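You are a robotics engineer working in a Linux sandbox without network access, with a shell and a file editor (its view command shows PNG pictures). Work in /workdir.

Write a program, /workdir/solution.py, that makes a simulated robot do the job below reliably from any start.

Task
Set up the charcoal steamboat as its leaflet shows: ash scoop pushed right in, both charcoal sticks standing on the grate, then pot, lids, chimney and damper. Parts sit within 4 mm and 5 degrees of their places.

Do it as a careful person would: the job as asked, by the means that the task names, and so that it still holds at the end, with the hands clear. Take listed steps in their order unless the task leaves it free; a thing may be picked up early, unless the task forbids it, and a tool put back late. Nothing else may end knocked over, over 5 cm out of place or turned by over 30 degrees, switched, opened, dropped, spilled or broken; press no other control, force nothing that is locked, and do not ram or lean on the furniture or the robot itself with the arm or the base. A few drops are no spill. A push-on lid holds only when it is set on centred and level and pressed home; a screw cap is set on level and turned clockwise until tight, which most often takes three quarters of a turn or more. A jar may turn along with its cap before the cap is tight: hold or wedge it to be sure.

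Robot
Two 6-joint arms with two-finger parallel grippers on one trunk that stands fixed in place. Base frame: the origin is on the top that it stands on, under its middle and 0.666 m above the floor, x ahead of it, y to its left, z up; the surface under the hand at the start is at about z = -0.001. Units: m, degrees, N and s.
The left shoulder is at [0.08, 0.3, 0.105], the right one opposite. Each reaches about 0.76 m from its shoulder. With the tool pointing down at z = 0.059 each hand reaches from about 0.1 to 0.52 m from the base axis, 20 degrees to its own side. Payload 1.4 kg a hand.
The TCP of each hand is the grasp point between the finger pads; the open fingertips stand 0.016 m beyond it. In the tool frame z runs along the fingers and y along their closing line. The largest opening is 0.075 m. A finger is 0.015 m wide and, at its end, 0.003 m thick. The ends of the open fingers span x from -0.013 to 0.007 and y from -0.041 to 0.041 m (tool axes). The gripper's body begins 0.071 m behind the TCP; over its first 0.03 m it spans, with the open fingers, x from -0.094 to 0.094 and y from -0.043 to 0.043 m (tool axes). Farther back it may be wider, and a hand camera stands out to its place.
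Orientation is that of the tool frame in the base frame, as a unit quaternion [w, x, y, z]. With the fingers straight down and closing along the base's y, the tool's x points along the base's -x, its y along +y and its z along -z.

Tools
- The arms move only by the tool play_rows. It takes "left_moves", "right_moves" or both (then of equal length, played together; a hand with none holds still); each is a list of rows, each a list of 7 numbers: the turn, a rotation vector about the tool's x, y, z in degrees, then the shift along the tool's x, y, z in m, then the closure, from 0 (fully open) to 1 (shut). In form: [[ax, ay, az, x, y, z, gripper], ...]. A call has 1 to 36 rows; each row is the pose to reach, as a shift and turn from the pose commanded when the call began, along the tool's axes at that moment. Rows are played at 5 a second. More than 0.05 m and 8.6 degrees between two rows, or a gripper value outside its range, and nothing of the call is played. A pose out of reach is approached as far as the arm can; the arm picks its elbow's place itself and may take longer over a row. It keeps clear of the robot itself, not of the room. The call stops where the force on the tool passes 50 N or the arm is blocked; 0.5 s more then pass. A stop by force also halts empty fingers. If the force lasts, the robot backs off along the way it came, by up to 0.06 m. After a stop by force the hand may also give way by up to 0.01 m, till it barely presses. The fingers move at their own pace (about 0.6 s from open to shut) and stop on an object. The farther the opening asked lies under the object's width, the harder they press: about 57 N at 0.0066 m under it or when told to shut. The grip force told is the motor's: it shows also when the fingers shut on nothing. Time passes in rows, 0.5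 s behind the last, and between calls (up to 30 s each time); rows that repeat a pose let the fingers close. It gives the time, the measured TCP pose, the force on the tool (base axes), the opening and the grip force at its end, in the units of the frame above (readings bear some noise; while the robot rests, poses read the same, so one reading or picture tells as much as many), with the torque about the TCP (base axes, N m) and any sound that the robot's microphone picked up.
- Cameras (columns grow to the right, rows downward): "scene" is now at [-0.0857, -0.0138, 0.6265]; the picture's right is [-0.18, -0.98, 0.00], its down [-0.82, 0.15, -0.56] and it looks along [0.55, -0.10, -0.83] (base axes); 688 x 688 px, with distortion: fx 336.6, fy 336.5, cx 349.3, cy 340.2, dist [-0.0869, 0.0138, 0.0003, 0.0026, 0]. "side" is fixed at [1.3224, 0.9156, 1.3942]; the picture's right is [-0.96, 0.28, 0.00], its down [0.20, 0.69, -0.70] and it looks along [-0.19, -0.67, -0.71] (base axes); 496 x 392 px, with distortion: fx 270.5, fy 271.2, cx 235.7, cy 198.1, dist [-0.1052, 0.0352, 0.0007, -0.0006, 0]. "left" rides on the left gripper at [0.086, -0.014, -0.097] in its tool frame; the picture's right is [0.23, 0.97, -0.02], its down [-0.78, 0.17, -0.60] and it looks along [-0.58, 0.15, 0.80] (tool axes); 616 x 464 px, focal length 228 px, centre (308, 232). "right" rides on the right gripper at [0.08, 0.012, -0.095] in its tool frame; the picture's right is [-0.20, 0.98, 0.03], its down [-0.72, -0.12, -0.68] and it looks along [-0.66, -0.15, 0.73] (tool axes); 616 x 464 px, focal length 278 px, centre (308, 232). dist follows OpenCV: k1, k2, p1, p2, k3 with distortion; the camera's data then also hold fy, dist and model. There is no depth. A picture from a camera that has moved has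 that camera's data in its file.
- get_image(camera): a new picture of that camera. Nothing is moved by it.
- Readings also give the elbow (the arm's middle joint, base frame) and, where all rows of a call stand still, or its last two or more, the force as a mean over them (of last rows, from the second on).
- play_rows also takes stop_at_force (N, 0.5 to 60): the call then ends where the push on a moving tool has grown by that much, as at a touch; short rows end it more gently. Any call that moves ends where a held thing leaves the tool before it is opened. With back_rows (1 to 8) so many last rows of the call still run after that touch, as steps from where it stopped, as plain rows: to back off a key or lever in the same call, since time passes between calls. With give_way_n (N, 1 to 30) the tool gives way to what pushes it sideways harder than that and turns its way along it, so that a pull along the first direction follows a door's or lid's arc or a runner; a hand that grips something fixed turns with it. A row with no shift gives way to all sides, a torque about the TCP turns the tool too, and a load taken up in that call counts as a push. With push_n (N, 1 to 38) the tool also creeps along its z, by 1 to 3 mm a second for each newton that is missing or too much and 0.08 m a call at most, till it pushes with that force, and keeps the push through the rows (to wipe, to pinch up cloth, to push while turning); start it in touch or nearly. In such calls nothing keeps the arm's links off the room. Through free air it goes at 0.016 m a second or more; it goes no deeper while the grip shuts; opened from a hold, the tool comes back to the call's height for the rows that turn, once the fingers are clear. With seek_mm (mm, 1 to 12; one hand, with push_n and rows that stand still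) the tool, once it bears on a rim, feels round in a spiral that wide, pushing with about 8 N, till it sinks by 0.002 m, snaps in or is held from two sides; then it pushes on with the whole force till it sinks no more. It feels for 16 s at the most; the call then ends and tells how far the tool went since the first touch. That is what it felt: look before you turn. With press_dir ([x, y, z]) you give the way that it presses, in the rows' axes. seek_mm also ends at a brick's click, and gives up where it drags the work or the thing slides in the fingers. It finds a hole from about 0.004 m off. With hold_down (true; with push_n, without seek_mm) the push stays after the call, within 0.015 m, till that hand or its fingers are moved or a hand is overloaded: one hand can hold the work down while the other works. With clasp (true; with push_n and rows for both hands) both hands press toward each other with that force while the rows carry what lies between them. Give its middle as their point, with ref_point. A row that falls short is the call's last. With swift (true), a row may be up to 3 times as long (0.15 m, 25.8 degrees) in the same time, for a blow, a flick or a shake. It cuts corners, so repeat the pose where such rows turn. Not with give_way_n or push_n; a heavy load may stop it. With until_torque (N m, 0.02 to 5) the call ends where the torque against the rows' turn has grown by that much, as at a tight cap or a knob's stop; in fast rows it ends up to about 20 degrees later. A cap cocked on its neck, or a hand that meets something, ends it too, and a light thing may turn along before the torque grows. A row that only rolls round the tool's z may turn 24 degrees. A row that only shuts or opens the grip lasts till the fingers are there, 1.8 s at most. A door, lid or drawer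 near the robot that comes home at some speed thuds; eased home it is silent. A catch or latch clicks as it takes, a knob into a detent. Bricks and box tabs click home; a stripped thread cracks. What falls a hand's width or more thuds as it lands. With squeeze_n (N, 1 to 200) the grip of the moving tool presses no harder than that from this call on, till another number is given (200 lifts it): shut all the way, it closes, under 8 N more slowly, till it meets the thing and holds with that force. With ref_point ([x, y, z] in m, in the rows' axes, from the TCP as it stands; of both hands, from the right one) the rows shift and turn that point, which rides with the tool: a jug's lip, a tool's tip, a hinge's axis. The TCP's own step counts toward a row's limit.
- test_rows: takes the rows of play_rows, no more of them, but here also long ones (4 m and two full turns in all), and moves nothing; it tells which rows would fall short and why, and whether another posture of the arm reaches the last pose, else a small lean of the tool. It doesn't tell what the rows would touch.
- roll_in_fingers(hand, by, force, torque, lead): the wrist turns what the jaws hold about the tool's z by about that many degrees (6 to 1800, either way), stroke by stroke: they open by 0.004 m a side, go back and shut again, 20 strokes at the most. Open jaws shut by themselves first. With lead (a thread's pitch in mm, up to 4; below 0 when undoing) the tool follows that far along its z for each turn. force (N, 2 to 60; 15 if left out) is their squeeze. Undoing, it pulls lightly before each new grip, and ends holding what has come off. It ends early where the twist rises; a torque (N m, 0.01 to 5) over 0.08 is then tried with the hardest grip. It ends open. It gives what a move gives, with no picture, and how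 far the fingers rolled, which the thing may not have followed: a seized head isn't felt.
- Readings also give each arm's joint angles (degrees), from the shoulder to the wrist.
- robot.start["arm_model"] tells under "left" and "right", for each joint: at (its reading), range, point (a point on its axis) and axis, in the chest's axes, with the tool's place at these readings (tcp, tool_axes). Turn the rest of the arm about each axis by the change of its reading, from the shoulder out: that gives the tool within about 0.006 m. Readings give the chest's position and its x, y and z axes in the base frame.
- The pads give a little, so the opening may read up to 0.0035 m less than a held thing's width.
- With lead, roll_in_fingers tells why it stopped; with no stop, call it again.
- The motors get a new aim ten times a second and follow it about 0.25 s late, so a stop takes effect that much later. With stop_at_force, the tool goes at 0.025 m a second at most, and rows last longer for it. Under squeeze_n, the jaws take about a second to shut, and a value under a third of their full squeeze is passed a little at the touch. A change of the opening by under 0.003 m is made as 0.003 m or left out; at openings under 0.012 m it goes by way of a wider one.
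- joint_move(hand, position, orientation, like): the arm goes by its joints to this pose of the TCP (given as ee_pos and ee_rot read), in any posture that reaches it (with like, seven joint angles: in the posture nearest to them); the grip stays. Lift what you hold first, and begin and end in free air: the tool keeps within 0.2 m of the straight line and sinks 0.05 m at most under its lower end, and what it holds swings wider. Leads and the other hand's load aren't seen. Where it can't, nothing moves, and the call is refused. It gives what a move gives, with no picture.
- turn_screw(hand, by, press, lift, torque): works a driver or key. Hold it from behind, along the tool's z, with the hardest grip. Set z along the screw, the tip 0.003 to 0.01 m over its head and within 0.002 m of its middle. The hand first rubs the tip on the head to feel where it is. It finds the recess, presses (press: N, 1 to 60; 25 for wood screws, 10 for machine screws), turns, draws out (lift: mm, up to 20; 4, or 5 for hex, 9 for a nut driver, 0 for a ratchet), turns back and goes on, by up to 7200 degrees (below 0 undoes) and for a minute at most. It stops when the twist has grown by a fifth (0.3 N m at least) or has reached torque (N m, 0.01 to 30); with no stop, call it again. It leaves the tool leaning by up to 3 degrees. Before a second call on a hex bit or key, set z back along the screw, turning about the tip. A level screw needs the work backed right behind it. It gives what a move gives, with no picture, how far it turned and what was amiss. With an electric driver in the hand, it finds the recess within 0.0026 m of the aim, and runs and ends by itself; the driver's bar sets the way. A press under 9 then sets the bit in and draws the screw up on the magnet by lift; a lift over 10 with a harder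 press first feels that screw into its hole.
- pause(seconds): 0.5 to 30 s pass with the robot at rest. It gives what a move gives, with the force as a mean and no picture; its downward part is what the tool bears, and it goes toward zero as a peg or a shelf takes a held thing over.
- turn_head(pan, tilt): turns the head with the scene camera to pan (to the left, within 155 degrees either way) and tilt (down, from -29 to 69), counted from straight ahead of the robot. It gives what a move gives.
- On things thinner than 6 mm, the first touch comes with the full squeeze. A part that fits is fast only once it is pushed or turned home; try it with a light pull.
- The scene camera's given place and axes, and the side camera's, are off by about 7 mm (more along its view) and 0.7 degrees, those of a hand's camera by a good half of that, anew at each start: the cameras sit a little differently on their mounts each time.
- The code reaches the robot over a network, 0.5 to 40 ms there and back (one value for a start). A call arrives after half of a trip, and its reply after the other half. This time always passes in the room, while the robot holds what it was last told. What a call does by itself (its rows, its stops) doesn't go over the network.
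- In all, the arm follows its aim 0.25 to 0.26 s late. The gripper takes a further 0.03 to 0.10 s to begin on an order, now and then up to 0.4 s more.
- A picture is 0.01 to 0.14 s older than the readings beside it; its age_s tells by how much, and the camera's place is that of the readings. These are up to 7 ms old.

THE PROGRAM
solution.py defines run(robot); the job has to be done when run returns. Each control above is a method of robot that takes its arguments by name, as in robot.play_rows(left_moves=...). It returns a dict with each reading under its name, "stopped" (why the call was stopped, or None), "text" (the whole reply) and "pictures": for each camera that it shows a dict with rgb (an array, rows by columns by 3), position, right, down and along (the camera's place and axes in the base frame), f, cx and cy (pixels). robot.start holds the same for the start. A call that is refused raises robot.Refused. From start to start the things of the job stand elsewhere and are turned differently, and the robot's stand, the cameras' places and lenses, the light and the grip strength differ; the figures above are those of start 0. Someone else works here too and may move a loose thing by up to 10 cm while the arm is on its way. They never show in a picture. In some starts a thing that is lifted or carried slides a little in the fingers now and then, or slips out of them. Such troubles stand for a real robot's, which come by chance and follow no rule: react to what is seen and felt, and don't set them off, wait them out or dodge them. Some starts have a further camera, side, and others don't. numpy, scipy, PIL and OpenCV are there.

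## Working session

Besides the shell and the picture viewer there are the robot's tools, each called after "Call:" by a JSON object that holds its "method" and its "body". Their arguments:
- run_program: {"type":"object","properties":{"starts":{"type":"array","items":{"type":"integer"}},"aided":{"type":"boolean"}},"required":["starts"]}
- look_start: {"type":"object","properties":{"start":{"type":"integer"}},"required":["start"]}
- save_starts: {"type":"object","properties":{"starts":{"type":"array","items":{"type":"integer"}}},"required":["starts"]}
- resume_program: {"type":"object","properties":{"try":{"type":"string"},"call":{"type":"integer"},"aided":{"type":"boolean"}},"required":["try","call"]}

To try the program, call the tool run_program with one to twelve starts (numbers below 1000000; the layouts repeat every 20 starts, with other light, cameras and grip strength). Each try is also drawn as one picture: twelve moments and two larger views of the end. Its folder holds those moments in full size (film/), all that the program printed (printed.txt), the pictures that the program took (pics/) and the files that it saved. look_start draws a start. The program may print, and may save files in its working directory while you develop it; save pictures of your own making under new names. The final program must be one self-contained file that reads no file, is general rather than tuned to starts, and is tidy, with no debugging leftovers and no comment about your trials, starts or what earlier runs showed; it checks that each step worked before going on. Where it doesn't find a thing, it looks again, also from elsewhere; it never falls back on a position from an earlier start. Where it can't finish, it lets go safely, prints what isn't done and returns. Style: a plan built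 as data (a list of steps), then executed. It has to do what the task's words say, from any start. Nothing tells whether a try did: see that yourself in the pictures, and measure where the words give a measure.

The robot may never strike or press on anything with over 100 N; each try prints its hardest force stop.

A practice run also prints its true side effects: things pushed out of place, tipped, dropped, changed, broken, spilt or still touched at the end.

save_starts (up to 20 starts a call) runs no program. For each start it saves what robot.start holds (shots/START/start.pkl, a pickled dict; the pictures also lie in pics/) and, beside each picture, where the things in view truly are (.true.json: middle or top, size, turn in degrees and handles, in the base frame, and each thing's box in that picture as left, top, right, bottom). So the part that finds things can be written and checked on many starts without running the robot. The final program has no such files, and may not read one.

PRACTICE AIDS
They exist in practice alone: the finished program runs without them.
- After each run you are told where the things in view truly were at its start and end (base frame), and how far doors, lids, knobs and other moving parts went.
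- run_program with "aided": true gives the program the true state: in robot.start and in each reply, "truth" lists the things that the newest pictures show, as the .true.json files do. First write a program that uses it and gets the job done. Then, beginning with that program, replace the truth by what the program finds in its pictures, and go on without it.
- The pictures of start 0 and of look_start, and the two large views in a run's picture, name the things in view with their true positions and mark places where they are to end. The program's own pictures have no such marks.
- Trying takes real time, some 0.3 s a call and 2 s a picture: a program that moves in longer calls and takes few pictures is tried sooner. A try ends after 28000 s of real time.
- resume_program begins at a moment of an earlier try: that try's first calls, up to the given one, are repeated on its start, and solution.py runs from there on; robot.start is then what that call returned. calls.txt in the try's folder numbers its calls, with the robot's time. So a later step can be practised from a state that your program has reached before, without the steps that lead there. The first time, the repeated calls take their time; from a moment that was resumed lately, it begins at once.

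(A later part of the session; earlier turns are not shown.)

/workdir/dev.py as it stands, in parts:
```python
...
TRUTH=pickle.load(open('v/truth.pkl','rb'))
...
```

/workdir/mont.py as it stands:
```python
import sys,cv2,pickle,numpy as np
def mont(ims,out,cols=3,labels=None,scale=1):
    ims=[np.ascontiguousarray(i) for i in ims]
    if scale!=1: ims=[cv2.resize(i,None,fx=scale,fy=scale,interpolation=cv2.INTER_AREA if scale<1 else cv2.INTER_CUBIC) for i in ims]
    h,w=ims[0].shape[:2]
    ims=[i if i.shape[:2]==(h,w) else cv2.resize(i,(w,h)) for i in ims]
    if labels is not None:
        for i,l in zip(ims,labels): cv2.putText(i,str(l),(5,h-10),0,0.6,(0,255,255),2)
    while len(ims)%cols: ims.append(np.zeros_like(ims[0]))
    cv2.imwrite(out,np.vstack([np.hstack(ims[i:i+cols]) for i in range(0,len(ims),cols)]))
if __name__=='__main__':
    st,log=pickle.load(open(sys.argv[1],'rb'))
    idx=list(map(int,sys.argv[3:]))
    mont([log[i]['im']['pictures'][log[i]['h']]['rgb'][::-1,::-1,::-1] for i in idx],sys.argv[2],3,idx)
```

```bash
cd /workdir && cat src/f_scene.py
```

```text
# ---------------------------------------------------------------- what is known about the scene

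def spread(shift, tilt, yaw, rise=None):
    """Standard deviations of a pose, from mm and degrees."""
    return np.r_[np.array([shift, shift, shift if rise is None else rise]) * MM, np.array([tilt, tilt, yaw]) * DEG]


class Belief:
    """Gaussian belief over all unknowns. `x` is tried out against the evidence, then kept or dropped."""

    def __init__(self):
        self.x, self.mean, self.cov, self.info = np.zeros(0), np.zeros(0), np.zeros((0, 0)), None

    def add(self, sigma):
        block = len(self.x) + np.arange(len(sigma))
        self.x, self.mean, self.cov = (np.pad(a, (0, len(sigma))) for a in (self.x, self.mean, self.cov))
        self.fade(block, 0, sigma)
        return block

    def fade(self, block, kept, sigma):
        """Keeps only a share of what is known about a block, and adds new doubt."""
        self.x[block] *= kept
        self.mean[block] *= kept
        self.cov[block] *= kept
        self.cov[:, block] *= kept
        self.cov[block, block] += np.square(sigma)

    def weigh(self, J, gaps, weights, reach):
        """Robust least squares of gaps = J @ change, together with what was known before."""
        prior, change = np.linalg.inv(self.cov), np.zeros(len(self.x))
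        for share in (1, 0.7, 0.5, 0.4, 0.35, 0.35):
            weighted = J.T * (weights / (1 + ((gaps - J @ change) / (0.5 + share * reach)) ** 2) ** 2)
            self.info = prior + weighted @ J
            change = np.linalg.solve(self.info, weighted @ gaps + prior @ (self.mean - self.x))
        self.x += change

    def keep(self):
        cov = np.linalg.inv(self.info)
        self.mean, self.cov = self.x.copy(), (cov + cov.T) / 2


Stance = collections.namedtuple("Stance", "joints opening play")
Outline = collections.namedtuple("Outline", "points pixels normals inner outer")
JOINT_PLAY = np.full(6, 0.17 * DEG)


class ArmModel:
    """Where an arm and its camera truly are for given readings: the base, the joints' zeros and
    the camera's mount are off by unknown amounts, and the joints have some play."""

    def __init__(self, belief, hand, mount):
        self.belief, self.hand, self.mount, self.gains = belief, hand, mount, np.ones(3, np.float32)
        self.base_error = belief.add(spread(9, 0.8, 0.5))
        self.zeros = belief.add(np.array([0.4, 0.8, 1.3, 3, 2.5, 2.5]) * DEG)
        self.mount_error = belief.add(spread(0.8, 0.35, 0.35))
        self.play = belief.add(JOINT_PLAY)

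    @property
    def base(self):
        return shifted(BASE[self.hand], -7 * MM * Z) @ nudge(self.belief.x[self.base_error])

    def offsets(self, play):
        return self.belief.x[self.zeros] + self.belief.x[play]

    def frames(self, stance):
        return chain(self.base, stance.joints + self.offsets(stance.play))

    def screws(self, stance):
        frames, S = self.frames(stance), np.zeros((6, len(self.belief.x)))
        S[:, self.base_error] = screws(self.base)
        S[:, self.zeros] = S[:, stance.play] = np.array([screws(T)[:, 3:] @ a for T, a in zip(frames, AXES)]).T
        return S


class Body:
    """A part and what is believed about its pose: in the world, or in the tool frame of the hand
    that holds it. The world's z counts from the top of the board."""

    def __init__(self, belief, name, shape, size):
        self.belief, self.name, self.shape, self.size = belief, name, shape, size
        self.block, self.known, self.holder = belief.add(np.ones(6)), False, None
        self.pivot = self.anchor = np.eye(4)

    @property
    def scale(self):
        return 1 + self.belief.x[self.size]

    @property
    def pose(self):
        return self.pivot @ nudge(self.belief.x[self.block]) @ self.anchor

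    @property
    def middle(self):
        return apply(self.pose, self.shape.middle * self.scale)

    def assume(self, T, sigma, holder=None):
        self.pivot = np.eye(4) if holder else pose(p=apply(T, self.shape.middle * self.scale))
        self.anchor, self.known, self.holder = inverse(self.pivot) @ T, True, holder
        self.belief.fade(self.block, 0, sigma)

    def points(self, T):
        return apply(T, self.shape.points * self.scale)

    def local(self, T, points):
        return (points - T[:3, 3]) @ T[:3, :3] / self.scale

    def distance(self, T, points):
        return self.shape.distance(self.local(T, points)) * self.scale.min()

    def lying(self, rest):
        """The rest pose at true size, with its middle over the origin and its underside at z = 0."""
        middle = apply(rest, self.shape.middle * self.scale)
        return shifted(rest, -np.r_[middle[:2], self.points(rest)[:, 2].min()])

    def level_edges(self, T):
        """Points and tangents of the level edges that show from above."""
        eye = self.local(T, T[:3, 3] + 2 * Z)
        rows = np.vstack([solid.edges(eye, self.shape.radius / 6) for solid in self.shape.solids])
        rows = rows[self.shape.cast(eye, unit(rows[:, :3] - eye))[0] > norm(rows[:, :3] - eye) - MM]
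        points, tangents = apply(T, rows[:, :3] * self.scale), unit(rows[:, 3:6]) @ T[:3, :3].T
        level = np.abs(tangents[:, 2]) < 0.3
        return points[level], tangents[level]


PARTS = {"stand": STAND, "pot": POT, "first lid": LID, "second lid": LID, "grate": GRATE, "scoop": SCOOP,
         "chimney": CHIMNEY, "damper": DAMPER, "first stick": STICK, "second stick": STICK}


class Scene:
    """Fits the parts' shapes, the arms' errors and the common sizes to the edges in the pictures."""

    def __init__(self, mounts):
        belief = self.belief = Belief()
        self.arms = {hand: ArmModel(belief, hand, mounts[hand]) for hand in HANDS}
        size = belief.add([0.06, 0.12])[[0, 0, 1]]
        self.parts = {name: Body(belief, name, shape, size) for name, shape in PARTS.items()}
        self.board = Body(belief, "board", BOARD, belief.add([0.1, 0.1, 0.1]))

    @property
    def bodies(self):
        return [body for body in (self.board, *self.parts.values()) if body.known]

    @property
    def table_height(self):
        return BOARD.low[2] * self.board.scale[2]

    def beyond_board(self, points):
        """How far points lie outside the board, along its length and its depth."""
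        return (np.abs(self.board.local(self.board.pose, points)) - BOARD.high)[..., :2] * self.board.scale[:2]

    def pose_in(self, view, body):
        return self.arms[body.holder].frames(view.stances[body.holder])[6] @ body.pose if body.holder else body.pose

    def aim(self, view):
        """Sets the view's camera and blanks out the robot. Gives the camera's screws."""
        arm, stance = self.arms[view.hand], view.stances[view.hand]
        tool, S = arm.frames(stance)[6], arm.screws(stance)
        S[:, arm.mount_error] = screws(tool)
        view.camera = tool @ nudge(self.belief.x[arm.mount_error]) @ arm.mount
        view.free[1:-1, 1:-1] = 1
        for hand, stance in view.stances.items():
            frames = self.arms[hand].frames(stance)
            for piece in [PALM] + [p for piece in FINGER_PIECES for p in both_fingers(piece, stance.opening)]:
                view.blank(view.free, apply(frames[6], piece))
            for link in LINK_BEADS if hand != view.hand else (1,):
                spheres = moved_beads(frames[link], LINK_BEADS[link])
                depths = view.local(spheres[:, :3])[:, 2]
                for centre, depth, radius in zip(view.project(spheres[:, :3]), depths, spheres[:, 3]):
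                    if depth > 0.06:
                        cv2.circle(view.free, centre.astype(int).tolist(), int(view.f * radius / depth), 0, -1)
        view.free = cv2.erode(view.free, np.ones((7, 7), np.uint8))
        return S

    def cast(self, view, rays):
        depth, material = np.full(len(rays), np.inf), np.full(len(rays), ANY)
        for body in self.bodies:
            T = self.pose_in(view, body)
            t, met = body.shape.cast(body.local(T, view.camera[:3, 3]), rays @ T[:3, :3] / body.scale)
            depth, material = np.minimum(t, depth), np.where(t < depth, met, material)
        return depth, material

    def outline(self, view, body):
        """Points on the edges of a body that the view should show, about five pixels apart."""
        T, eye = self.pose_in(view, body), view.camera[:3, 3]
        local_eye = body.local(T, eye)
        step = (2 + 30 * min(body.shape.radius, 0.25)) * max(norm(local_eye - body.shape.middle), 0.1) / view.f
        rows = np.vstack([solid.edges(local_eye, step) for solid in body.shape.solids])
        rows = rows[view.shows(apply(T, rows[:, :3] * body.scale))]
        points = apply(T, rows[:, :3] * body.scale)
        pixels, normals = view.project(points), view.normals(points, rows[:, 3:6] * body.scale @ T[:3, :3].T)
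        outward = view.project(points + unit(rows[:, 6:9]) @ T[:3, :3].T * 1e-4) - pixels
        normals[(outward * normals).sum(1) < 0] *= -1
        depth, material = self.cast(view, view.rays(np.vstack([pixels, pixels + 2 * normals])))
        shown = depth[:len(rows)] > norm(points - eye) - 1.5 * MM
        return Outline(*(a[shown] for a in (points, pixels, normals, rows[:, 9].astype(int), material[len(rows):])))

    def evidence(self, view, body, camera_screws, reach):
        """For each outline point: how the unknowns move it, its gap to the picture's edge, its weight, its reach."""
        line, T = self.outline(view, body), self.pose_in(view, body)
        if len(line.points) < 4:
            return None
        p = view.local(line.points)
        pull = np.c_[line.normals, -(line.normals * p[:, :2]).sum(1) / p[:, 2]] * view.f / p[:, 2:]
        pull = pull @ view.camera[:3, :3].T
        S = -camera_screws + (self.arms[body.holder].screws(view.stances[body.holder]) if body.holder else 0)
        S[:, body.block] = screws(T @ inverse(body.pose) @ shifted(body.pivot, self.belief.x[body.block[:3]]))
        J = np.c_[pull, np.cross(line.points, pull)] @ S
        for k, column in zip(body.size, (pull @ T[:3, :3] * body.local(T, line.points)).T):
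            J[:, k] += column
        reach = np.minimum(reach, 2 + 3 * np.sqrt((J @ self.belief.cov * J).sum(1)))
        gaps, good = view.find_edges(line.pixels, line.normals, line.inner, line.outer, reach)
        faint = (line.inner == line.outer) | (line.inner == ANY)
        good = good * np.where(faint, np.where(reach < 4.5, 0.4, 0.04), 1)
        variance = 0.4 ** 2 + (0.3 * MM * view.f / p[:, 2]) ** 2 + (0.05 * reach) ** 2
        return J, gaps, good / variance / max(1, good.sum() / 20), reach

    def fit(self, views, bodies, reaches, fresh=True):
        """Moves the belief until the outlines meet the edges. Cameras move along only in fresh views."""
        for reach in reaches:
            found = [(np.zeros((0, len(self.belief.x))), [], [], [])]
            for view in views:
                S = self.aim(view) if fresh else np.zeros((6, len(self.belief.x)))
                found += filter(None, (self.evidence(view, body, S, reach) for body in bodies))
            self.belief.weigh(*map(np.concatenate, zip(*found)))
        for view in views if fresh else ():
            self.aim(view)

    def support(self, views, body):
        """The share of the body's outline that lies on fitting edges, and the number of points shown."""
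        met = [np.zeros(0)]
        for view in views:
            line = self.outline(view, body)
            met.append(ramp(view.edge_quality(line, 1.5), 0.04, 0.25)[(line.inner != line.outer) & (line.inner != ANY)])
        met = np.concatenate(met)
        return met.sum() / (len(met) + 4), len(met)

    def guesses(self, plan, body, on_board):
        """Poses in which the body's level edges lie best along those in the plan, where its colour shows."""
        shape, found = body.shape, []
        beyond = self.beyond_board(plan.cells).max(2)
        off_posts = norm(plan.cells[..., None, :2] - POSTS[:, :2]).min(2) > 0.06
        ground, allowed = (0, beyond < 0.01) if on_board else (self.table_height, (beyond > 0) & (beyond < 0.2) & off_posts)
        for rest, period in shape.rests:
            rest = body.lying(rest)
            spot = apply(rest, shape.spot * body.scale)
            rest = shifted(rest, np.r_[-spot[:2], ground])
            chosen = np.flatnonzero(allowed & (plan.colours(ground + spot[2])[..., shape.colour] > 0.35))
            points, tangents = body.level_edges(rest)
            best, yaws = np.zeros(allowed.size, np.float32), np.zeros(allowed.size)
            for yaw in np.arange(0, period + 1e-3, max(3 * DEG, 3.5 * MM / shape.radius)):
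                score = plan.agreement(chosen, points @ turn(Z * yaw).T, tangents @ turn(Z * yaw).T)
                better = score > best[chosen]
                best[chosen[better]], yaws[chosen[better]] = score[better], yaw
            peaks = (best == cv2.dilate(best.reshape(allowed.shape), np.ones((7, 7))).ravel()) & (best > 0.03)
            found += sorted(((best[i], flat_pose(plan.cells.reshape(-1, 3)[i], yaws[i]) @ rest)
                             for i in np.flatnonzero(peaks)), key=lambda guess: guess[0])[-3:]
        found.sort(key=lambda guess: -guess[0])
        return [T for score, T in found if score > 0.6 * found[0][0]]

    def best_views(self, views, body, count):
        def worth(view):
            T = self.pose_in(view, body)
            return view.shows(body.points(T)).mean() / norm(view.local(T[:3, 3]))

        return sorted(views, key=worth)[-count:]

    def try_poses(self, views, body, poses, sigma, reaches, holder=None):
        """Fits the body from each pose. Gives the best support and the pose that has it."""
        results, before = [(0, None)], self.belief.x.copy()
        for T in poses:
            body.assume(T, sigma, holder)
            best = self.best_views(views, body, 5)
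            self.fit(best, [body], reaches, fresh=False)
            results.append((self.support(best, body)[0] - 0.04 * (len(results) > 1), body.pose))
            self.belief.x = before.copy()
        body.known = False
        return max(results, key=lambda result: result[0])

    def plan(self, views):
        """The views without what is already known in them."""
        masks = [view.free.copy() for view in views]
        for (view, mask), body in itertools.product(zip(views, masks), self.parts.values()):
            if body.known:
                view.blank(mask, body.points(self.pose_in(view, body)))
        return GroundPlan(views, masks)

    def find(self, views, body):
        """Searches the board, then the table round it, for a loose part."""
        body.known, body.holder, level = False, None, spread(4, 0.1, 8, 0.5)
        plan, needed, best = self.plan(views), 0.5, None
        for on_board in (True, False):
            if needed < 0.72:
                share, T = self.try_poses(views, body, self.guesses(plan, body, on_board), level, (4, 3, 2))
                needed, best = (share, T) if share > needed else (needed, best)
        if best is not None:
            body.assume(best, level)
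        return body.known

    def survey(self, views):
        """Calibrates both arms and finds what the first round of views shows."""
        for hand, arm in self.arms.items():
            own = [view for view in views if view.hand == hand]
            arm.gains = grey_balance([view.image for view in own])
            for view in own:
                view.image *= arm.gains
            arm.mount = mount_from_fingers(own, arm.mount)
        for view in views:
            self.aim(view)
        plan = self.plan(views)
        green = cv2.morphologyEx(np.uint8(plan.colours(0)[..., GREEN] > 0.4), cv2.MORPH_OPEN, np.ones((11, 11)))
        centre, sides, angle = cv2.minAreaRect(np.float32(plan.cells[green > 0, :2]))
        yaw = wrap((angle + 90 * (sides[0] > sides[1])) * DEG, np.pi) - np.pi / 2
        self.board.assume(flat_pose((*centre, 0), yaw), spread(40, 0.05, 8, 0.05))
        self.belief.x[self.board.size[:2]] = np.sort(sides)[::-1] / (2 * BOARD.high[:2]) - 1
        stand = self.parts["stand"]
        for body in (stand, self.parts["pot"]):
            blob = cv2.blur(plan.colours(0.03)[..., body.shape.colour], (70, 70))
            blob *= self.beyond_board(plan.cells).max(2) < 0
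            body.assume(pose(p=plan.cells.reshape(-1, 3)[blob.argmax()]), spread(40, 0.1, 0.1, 0.2))
        self.fit(views, self.bodies, (40, 28, 18, 10, 6, 3))
        stand.assume(flat_pose(stand.pose[:3, 3] * [1, 1, 0], yaw_of(self.board.pose)), spread(20, 0.1, 0.7, 0.2))
        for body in list(self.parts.values())[1:]:
            self.find(views, body)
        self.fit(views, self.bodies, (4, 3, 2))
        self.belief.keep()
```

```bash
cd /workdir && cat ed.py dev.py t9.py old/e4.py
```

```text
def sub(f,a,b,count=1):
    s=open(f).read(); assert a in s,(f,a[:60]); open(f,'w').write(s.replace(a,b) if count==0 else s.replace(a,b,count))
def between(f,a,b,new):
    s=open(f).read(); i=s.index(a); j=s.index(b,i+1) if b else len(s); open(f,'w').write(s[:i]+new+s[j:])
G,SO,PA,AR,VI,SC,PL,RO,JO=['src/'+n+'.py' for n in 'a_geom b_solids c_parts d_arm e_vision f_scene g_plan h_robot i_job'.split()]
import os; os.environ['OMP_NUM_THREADS']=os.environ['OPENBLAS_NUM_THREADS']='1'
import glob,pickle,time,sys
for f in sorted(glob.glob('src/?_*.py')): exec(compile(open(f).read(),f,'exec'))
cv2.setNumThreads(1)
from mont import mont
np.set_printoptions(precision=2,suppress=True,linewidth=220)
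TRUTH=pickle.load(open('v/truth.pkl','rb'))
def readpose(r,h):
    q=list(r[h+'_ee_rot']); return pose(Rotation.from_quat(q[1:]+q[:1]).as_matrix(),r[h+'_ee_pos'])
def campose(p): return pose(Rotation.from_matrix(np.array([p['right'],p['down'],p['along']]).T).as_matrix(),p['position'])
def loadsurvey(s):
    st,log=pickle.load(open(glob.glob(f'runs/00[67]_start{s}/log.pkl')[0],'rb'))
    M={h:inverse(readpose(st,h))@campose(st['pictures'][h]) for h in HANDS}; sc=Scene(M); views=[]
    for h,r,im in log:
        p=im['pictures'][h]; o=other(h)
        S={h:Stance(joints_for(BASE[h],campose(p)@inverse(M[h])),r[h+'_opening'],sc.belief.add(JOINT_PLAY)),o:Stance(joints_for(BASE[o],readpose(r,o)),r[o+'_opening'],sc.arms[o].play)}
        views.append(View(h,p,S,sc.arms[h].gains))
    return sc,views
def draw(sc,v,z=1):
    im=cv2.resize(np.uint8(np.clip(v.image[:,:,::-1],0,255)*np.where(v.free,1,.75)[...,None]),None,fx=z,fy=z,interpolation=cv2.INTER_CUBIC)
    for b in sc.bodies:
        l=sc.outline(v,b)
        if not len(l.points): continue
        g=v.find_edges(*l[1:],np.full(len(l.points),1.5))[1]
        for u,w in zip((l.pixels+.5)*z-.5,g): cv2.circle(im,tuple(np.round(u*16).astype(int)),14,(255,60,0) if w>.12 else (255,0,255),-1,cv2.LINE_AA,4)
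    return im[::-1,::-1]
def truescale(tr):
    t={x['name'].split()[-1]:x for x in tr}
    return np.sum([t['pot']['size'][0],t['pot']['size'][1],t['stand']['size'][0],t['lid']['size'][0]])/(.25+.2062+.1696+.1945),np.sum([t[n]['size'][2] for n in('pot','stand','chimney','grate')])/(.11+.07415+.07317+.04677)
def compare(sc,tr):
    bs=[b for b in sc.parts.values() if b.known and not b.holder]; A=np.array([b.middle for b in bs])
    ts=[min([x for x in tr if x['name'].endswith(b.name.split()[-1])],key=lambda x:norm(x['centre']-b.middle)) for b in bs]; B=np.array([t['centre'] for t in ts])
    a,b=A[:,0]+1j*A[:,1],B[:,0]+1j*B[:,1]; w=np.ones(len(a))
    for i in range(8):
        ma,mb=np.average(a,weights=w),np.average(b,weights=w); th=np.angle((w*(b-mb)*np.conj(a-ma)).sum()); e=(a-ma)*np.exp(1j*th)+mb-b; w=1/(1+(abs(e)/.002)**2)
    dz=A[:,2]-B[:,2]; dz-=np.median(dz); out={}
    for bd,t,x,z in zip(bs,ts,e,dz):
        out[bd.name]=(abs(x)*1000,z*1000,wrap(yaw_of(bd.pose)+th-t['yaw']*DEG,bd.shape.period)/DEG if bd.shape.period and not t['tilt'] else 0,tilt_of(bd.pose)/DEG-t['tilt'])
    return out
def restore(s):
    sc,views=loadsurvey(s); x,bs,M=pickle.load(open(f'v/S{s}.pkl','rb'))
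    for h,a in sc.arms.items():
        a.mount=M[h]; own=[v for v in views if v.hand==h]; a.gains=grey_balance([v.image for v in own])
        for v in own: v.image*=a.gains
    sc.belief.x=x.copy(); sc.belief.mean=x.copy(); sc.belief.cov*=1e-3
    for n,b in [('board',sc.board),*sc.parts.items()]:
        b.assume(bs[n][1],spread(1,.1,1,.2)); b.known=bs[n][0]
    for v in views: sc.aim(v)
    return sc,views
from dev import *
from multiprocessing import Pool
def one(s):
    sc,views=loadsurvey(s); t=time.time(); sc.survey(views); t=time.time()-t; tr=TRUTH[s]; c=compare(sc,tr)
    sup={n:sc.support(views,b)[0] for n,b in sc.parts.items() if b.known}
    print(s,f'{t:.0f}s','scale err%',(sc.parts['pot'].scale[1:]-truescale(tr))*100,'med',np.median(np.abs(list(c.values())),0)[:3],'sup',*[f'{v*10:.0f}' for v in sup.values()],'MISSING',[n for n in sc.parts if n not in c],'BAD',{n:np.round(e,1).tolist() for n,e in c.items() if (np.abs(e)>[1.6,1.6,3,3]).any()},flush=True)
    if len(sys.argv)==2: mont([draw(sc,v) for v in views[:12]],'v/a.png',4,range(12),.8)
    pickle.dump((sc.belief.x,{n:(b.known,b.pose,b.scale) for n,b in [('board',sc.board),*sc.parts.items()]},{h:a.mount for h,a in sc.arms.items()}),open(f'v/S{s}.pkl','wb'))
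if __name__=='__main__': Pool(2).map(one,list(map(int,sys.argv[1:])) or range(20,40),1)
import pickle
SURVEY=np.array([[-29,-12,6,-13,5,14],[-26,-6,-1,-6,-15,76],[-3,-15,19,-18,-38,74],[12,-38,27,-8,-20,101],[-42,-35,22,-27,5,-35],[-42,-7,11,-11,35,-83],[-27,-34,26,-9,27,-108]])*DEG
def readpose(r,h):
    q=list(r[h+'_ee_rot']); return pose(Rotation.from_quat(q[1:]+q[:1]).as_matrix(),r[h+'_ee_pos'])
def run(robot):
    r=robot.start; log=[]
    for k,q in enumerate([None]+list(SURVEY)):
        T={h:readpose(r,h) for h in HANDS}; q0={h:joints_for(BASE[h],T[h]) for h in HANDS}
        if q is None: q1={h:np.clip(joints_for(BASE[h],shifted(T[h],[-.05,0,.07])),LIMITS[0]+.05,LIMITS[1]-.05) for h in HANDS}
        else: q1={h:q*[s,1,1,1,s,s] for h,s in SIDE.items()}
        n=int(max(abs(q1[h]-q0[h]).sum() for h in HANDS)/(8*DEG))+2; n=min(n,34)
        rows={}
        for h in HANDS:
            D=[inverse(T[h])@chain(BASE[h],q0[h]+(q1[h]-q0[h])*t)[6] for t in np.r_[np.linspace(0,1,n+1)[1:],1]]
            rows[h+'_moves']=[np.r_[turn_vector(d[:3,:3])/DEG,d[:3,3],0].tolist() for d in D]
        r=robot.play_rows(**rows)
        if r['stopped']: print(r['stopped'])
        if q is not None:
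            for h in HANDS: log.append((h,r,robot.get_image(camera=h)))
    pickle.dump((robot.start,log),open('log.pkl','wb'))
```

View /workdir/start0/pics/000_scene.png

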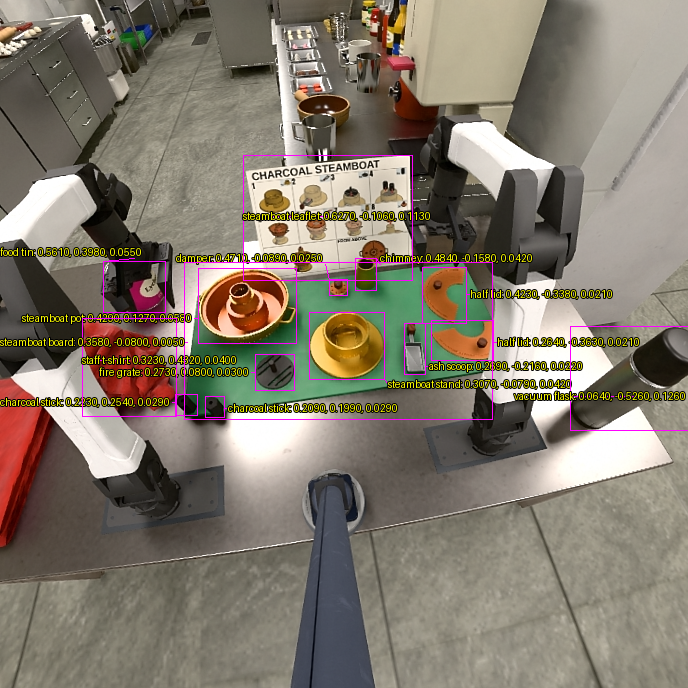

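```bash
cd /workdir && python -c "
from dev import *
for s in range(20,40):
    tr=TRUTH[s]
    print(s, ' '.join(f\"{t['name'].split()[-1][:4]}({t['centre'][0]:.2f},{t['centre'][1]:.2f},{t['yaw']:.0f}{'L' if t['tilt']>20 else ''})\" for t in tr if t['name'].split()[-1] in 'stand pot lid grate scoop chimney damper stick'.split()))
print(TRUTH[20])
"
```

```text
20 scoo(0.27,-0.22,79) grat(0.27,0.08,-53) stic(0.21,0.20,-32) stic(0.22,0.25,128) pot(0.43,0.13,64) lid(0.42,-0.34,150) lid(0.26,-0.36,-88) chim(0.48,-0.16,32) damp(0.47,-0.09,153) stan(0.31,-0.08,-91)
21 scoo(0.29,-0.12,103) grat(0.23,0.19,110) stic(0.23,0.26,-22) stic(0.22,0.32,147) pot(0.41,0.24,-37) lid(0.49,-0.33,25) lid(0.33,-0.26,94) chim(0.49,-0.20,-95) damp(0.46,0.02,-178) stan(0.31,0.01,-86)
22 scoo(0.24,-0.14,-132) grat(0.27,0.12,-5) stic(0.25,0.22,161) stic(0.28,0.28,99) pot(0.41,0.18,57) lid(0.38,-0.25,97) lid(0.27,-0.30,79) chim(0.42,-0.11,127) damp(0.44,-0.02,76) stan(0.28,-0.02,-97)
23 scoo(0.24,0.00,88) grat(0.24,0.30,41) stic(0.19,0.36,27) stic(0.20,0.41,-78) pot(0.40,0.32,-113) lid(0.39,-0.11,102) lid(0.28,-0.13,87) chim(0.44,0.03,127) damp(0.43,0.11,-103) stan(0.28,0.12,-92)
24 scoo(0.26,-0.17,-90) grat(0.24,0.08,-12) stic(0.14,0.23,85L) stic(0.23,0.21,100) pot(0.37,0.16,126) lid(0.39,-0.29,88) lid(0.28,-0.29,-89) chim(0.46,-0.13,167) damp(0.42,-0.07,62) stan(0.28,-0.06,-89)
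25 scoo(0.34,-0.10,87) grat(0.29,0.21,22) stic(0.26,0.35,60) stic(0.15,0.39,-5) pot(0.45,0.28,91) lid(0.48,-0.23,-78) lid(0.35,-0.26,140) chim(0.52,-0.04,-5) damp(0.48,0.05,61) stan(0.34,0.03,-87)
26 scoo(0.26,-0.17,95) grat(0.21,0.11,-115) stic(0.12,0.19,95L) stic(0.17,0.24,-175) pot(0.38,0.17,-97) lid(0.42,-0.27,101) lid(0.30,-0.28,-83) chim(0.42,-0.13,173) damp(0.43,-0.03,-132) stan(0.28,-0.05,-85)
27 scoo(0.21,0.03,50) grat(0.37,0.24,-131) stic(0.33,0.35,115) stic(0.43,0.39,161) pot(0.53,0.21,-144) lid(0.23,-0.20,-33) lid(0.11,-0.12,62) chim(0.36,-0.10,96) damp(0.45,0.06,133) stan(0.30,0.10,-128)
28 scoo(0.33,-0.10,81) grat(0.29,0.25,-123) stic(0.24,0.31,119) stic(0.25,0.38,-86) pot(0.43,0.33,-72) lid(0.55,-0.25,-66) lid(0.38,-0.28,-94) chim(0.47,-0.11,-122) damp(0.55,0.05,-137) stan(0.34,0.07,-85)
29 scoo(0.29,-0.25,103) grat(0.25,0.07,174) stic(0.18,0.20,-8) stic(0.13,0.24,-99L) pot(0.42,0.12,-106) lid(0.51,-0.40,112) lid(0.35,-0.36,-95) chim(0.49,-0.16,115) damp(0.52,-0.06,1) stan(0.33,-0.11,-84)
30 scoo(0.30,-0.18,-107) grat(0.28,0.09,-103) stic(0.18,0.18,-129) stic(0.22,0.27,-15) pot(0.44,0.19,43) lid(0.50,-0.34,112) lid(0.33,-0.41,-114) chim(0.52,-0.16,-138) damp(0.51,-0.07,90) stan(0.33,-0.07,-88)
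31 scoo(0.23,-0.14,102) grat(0.21,0.18,-36) stic(0.27,0.35,171) stic(0.13,0.42,-125L) pot(0.38,0.23,50) lid(0.38,-0.31,72) lid(0.24,-0.29,37) chim(0.45,-0.10,84) damp(0.43,-0.02,33) stan(0.27,0.00,-95)
32 scoo(0.28,-0.19,77) grat(0.27,0.10,-112) stic(0.17,0.20,97L) stic(0.25,0.24,107) pot(0.42,0.15,-35) lid(0.41,-0.33,-105) lid(0.26,-0.33,61) chim(0.45,-0.21,34) damp(0.47,-0.09,63) stan(0.30,-0.07,-94)
33 scoo(0.22,-0.19,83) grat(0.24,0.09,-50) stic(0.13,0.15,33) stic(0.23,0.19,144) pot(0.39,0.15,175) lid(0.34,-0.33,-94) lid(0.23,-0.30,-107) chim(0.42,-0.13,67) damp(0.44,-0.07,53) stan(0.27,-0.07,-95)
34 scoo(0.25,-0.24,68) grat(0.25,0.05,-35) stic(0.19,0.17,-28) stic(0.19,0.23,79) pot(0.38,0.14,58) lid(0.43,-0.34,92) lid(0.28,-0.37,85) chim(0.42,-0.20,169) damp(0.43,-0.09,111) stan(0.28,-0.10,-88)
35 scoo(0.32,-0.09,-98) grat(0.30,0.21,-168) stic(0.30,0.30,-53) stic(0.19,0.35,129) pot(0.45,0.30,82) lid(0.53,-0.28,111) lid(0.31,-0.26,-71) chim(0.54,-0.03,176) damp(0.50,0.09,46) stan(0.35,0.04,-89)
36 scoo(0.27,-0.26,101) grat(0.23,-0.01,-120) stic(0.20,0.09,85) stic(0.09,0.10,126) pot(0.35,0.06,121) lid(0.42,-0.40,-96) lid(0.31,-0.38,95) chim(0.45,-0.27,178) damp(0.46,-0.07,-87) stan(0.29,-0.14,-85)
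37 scoo(0.28,-0.17,80) grat(0.27,0.11,-70) stic(0.17,0.21,-90L) stic(0.22,0.30,95) pot(0.44,0.19,-67) lid(0.43,-0.34,-62) lid(0.29,-0.33,87) chim(0.47,-0.13,-131) damp(0.49,-0.03,-55) stan(0.31,-0.04,-94)
38 scoo(0.27,-0.13,90) grat(0.23,0.14,103) stic(0.13,0.25,92L) stic(0.21,0.30,24) pot(0.38,0.20,-47) lid(0.42,-0.23,108) lid(0.30,-0.25,93) chim(0.43,-0.08,-166) damp(0.43,0.02,-167) stan(0.28,-0.01,-87)
39 scoo(0.31,-0.17,90) grat(0.25,0.11,95) stic(0.24,0.18,100) stic(0.07,0.16,-30) pot(0.40,0.18,94) lid(0.45,-0.27,-95) lid(0.30,-0.30,-112) chim(0.47,-0.14,-122) damp(0.45,0.00,116) stan(0.31,-0.04,-84)
[{'name': 'ash scoop', 'centre': [0.269, -0.216, 0.022], 'size': [0.036, 0.115, 0.024], 'yaw': 79.0, 'tilt': 0, 'foot_top_z': [0.01, 0.034]}, {'name': 'fire grate', 'centre': [0.273, 0.08, 0.03], 'size': [0.081, 0.081, 0.04], 'yaw': -53.0, 'tilt': 0, 'foot_top_z': [0.01, 0.05]}, {'name': 'charcoal stick', 'centre': [0.209, 0.199, 0.029], 'size': [0.024, 0.027, 0.037], 'yaw': -32.0, 'tilt': 0, 'foot_top_z': [0.01, 0.047]}, {'name': 'charcoal stick', 'centre': [0.223, 0.254, 0.029], 'size': [0.024, 0.027, 0.037], 'yaw': 128.0, 'tilt': 0, 'foot_top_z': [0.01, 0.047]}, {'name': 'steamboat pot', 'centre': [0.429, 0.127, 0.058], 'size': [0.237, 0.195, 0.095], 'yaw': 64.0, 'tilt': 0, 'foot_top_z': [0.01, 0.105]}, {'name': 'half lid', 'centre': [0.423, -0.338, 0.021], 'size': [0.184, 0.091, 0.023], 'yaw': 150.0, 'tilt': 0, 'foot_top_z': [0.01, 0.033]}, {'name': 'half lid', 'centre': [0.264, -0.363, 0.021], 'size': [0.184, 0.091, 0.023], 'yaw': -88.0, 'tilt': 0, 'foot_top_z': [0.01, 0.033]}, {'name': 'chimney', 'centre': [0.484, -0.158, 0.042], 'size': [0.051, 0.051, 0.063], 'yaw': 32.0, 'tilt': 0, 'foot_top_z': [0.01, 0.073]}, {'name': 'damper', 'centre': [0.471, -0.089, 0.025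], 'size': [0.046, 0.046, 0.03], 'yaw': 153.0, 'tilt': 0, 'foot_top_z': [0.01, 0.04]}, {'name': 'staff t-shirt', 'centre': [0.323, 0.432, 0.04], 'corners': [[0.401, 0.332, 0.001], [0.386, 0.504, 0.051], [0.237, 0.502, 0.002], [0.258, 0.291, 0.006]], 'top_z': 0.13, 'own_corners': [[0.231, 0.425, 0.003], [0.333, 0.45, 0.001], [0.242, 0.309, 0.01], [0.257, 0.491, 0.0]], 'lies_open': 0.12, 'neck': [0.428, 0.397, 0.004]}, {'name': 'food tin', 'centre': [0.561, 0.398, 0.055], 'size': [0.096, 0.096, 0.11], 'yaw': -12.0, 'tilt': 0, 'foot_top_z': [-0.001, 0.11]}, {'name': 'steamboat board', 'centre': [0.358, -0.08, 0.005], 'size': [0.689, 0.32, 0.011], 'yaw': -91.0, 'tilt': 0, 'foot_top_z': [-0.001, 0.01]}, {'name': 'steamboat stand', 'centre': [0.307, -0.079, 0.042], 'size': [0.161, 0.161, 0.064], 'yaw': -91.0, 'tilt': 0, 'foot_top_z': [0.01, 0.074]}, {'name': 'steamboat leaflet', 'centre': [0.627, -0.106, 0.113], 'size': [0.383, 0.171, 0.226], 'yaw': -92.0, 'tilt': 0, 'foot_top_z': [-0.001, 0.226]}, {'name': 'vacuum flask', 'centre': [0.064, -0.526, 0.126], 'size': [0.073, 0.073, 0.254], 'yaw': 125.0, 'tilt': 0, 'foot_top_z': [-0.001, 0.254]}, {'name': 'folded staff t-shirt', 'centre': [0.204, 0.695, 0.026], 'size': [0.274, 0.357, 0.019], 'yaw': -93.0, 'tilt': 0, 'foot_top_z': [0.017, 0.036]}]
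```

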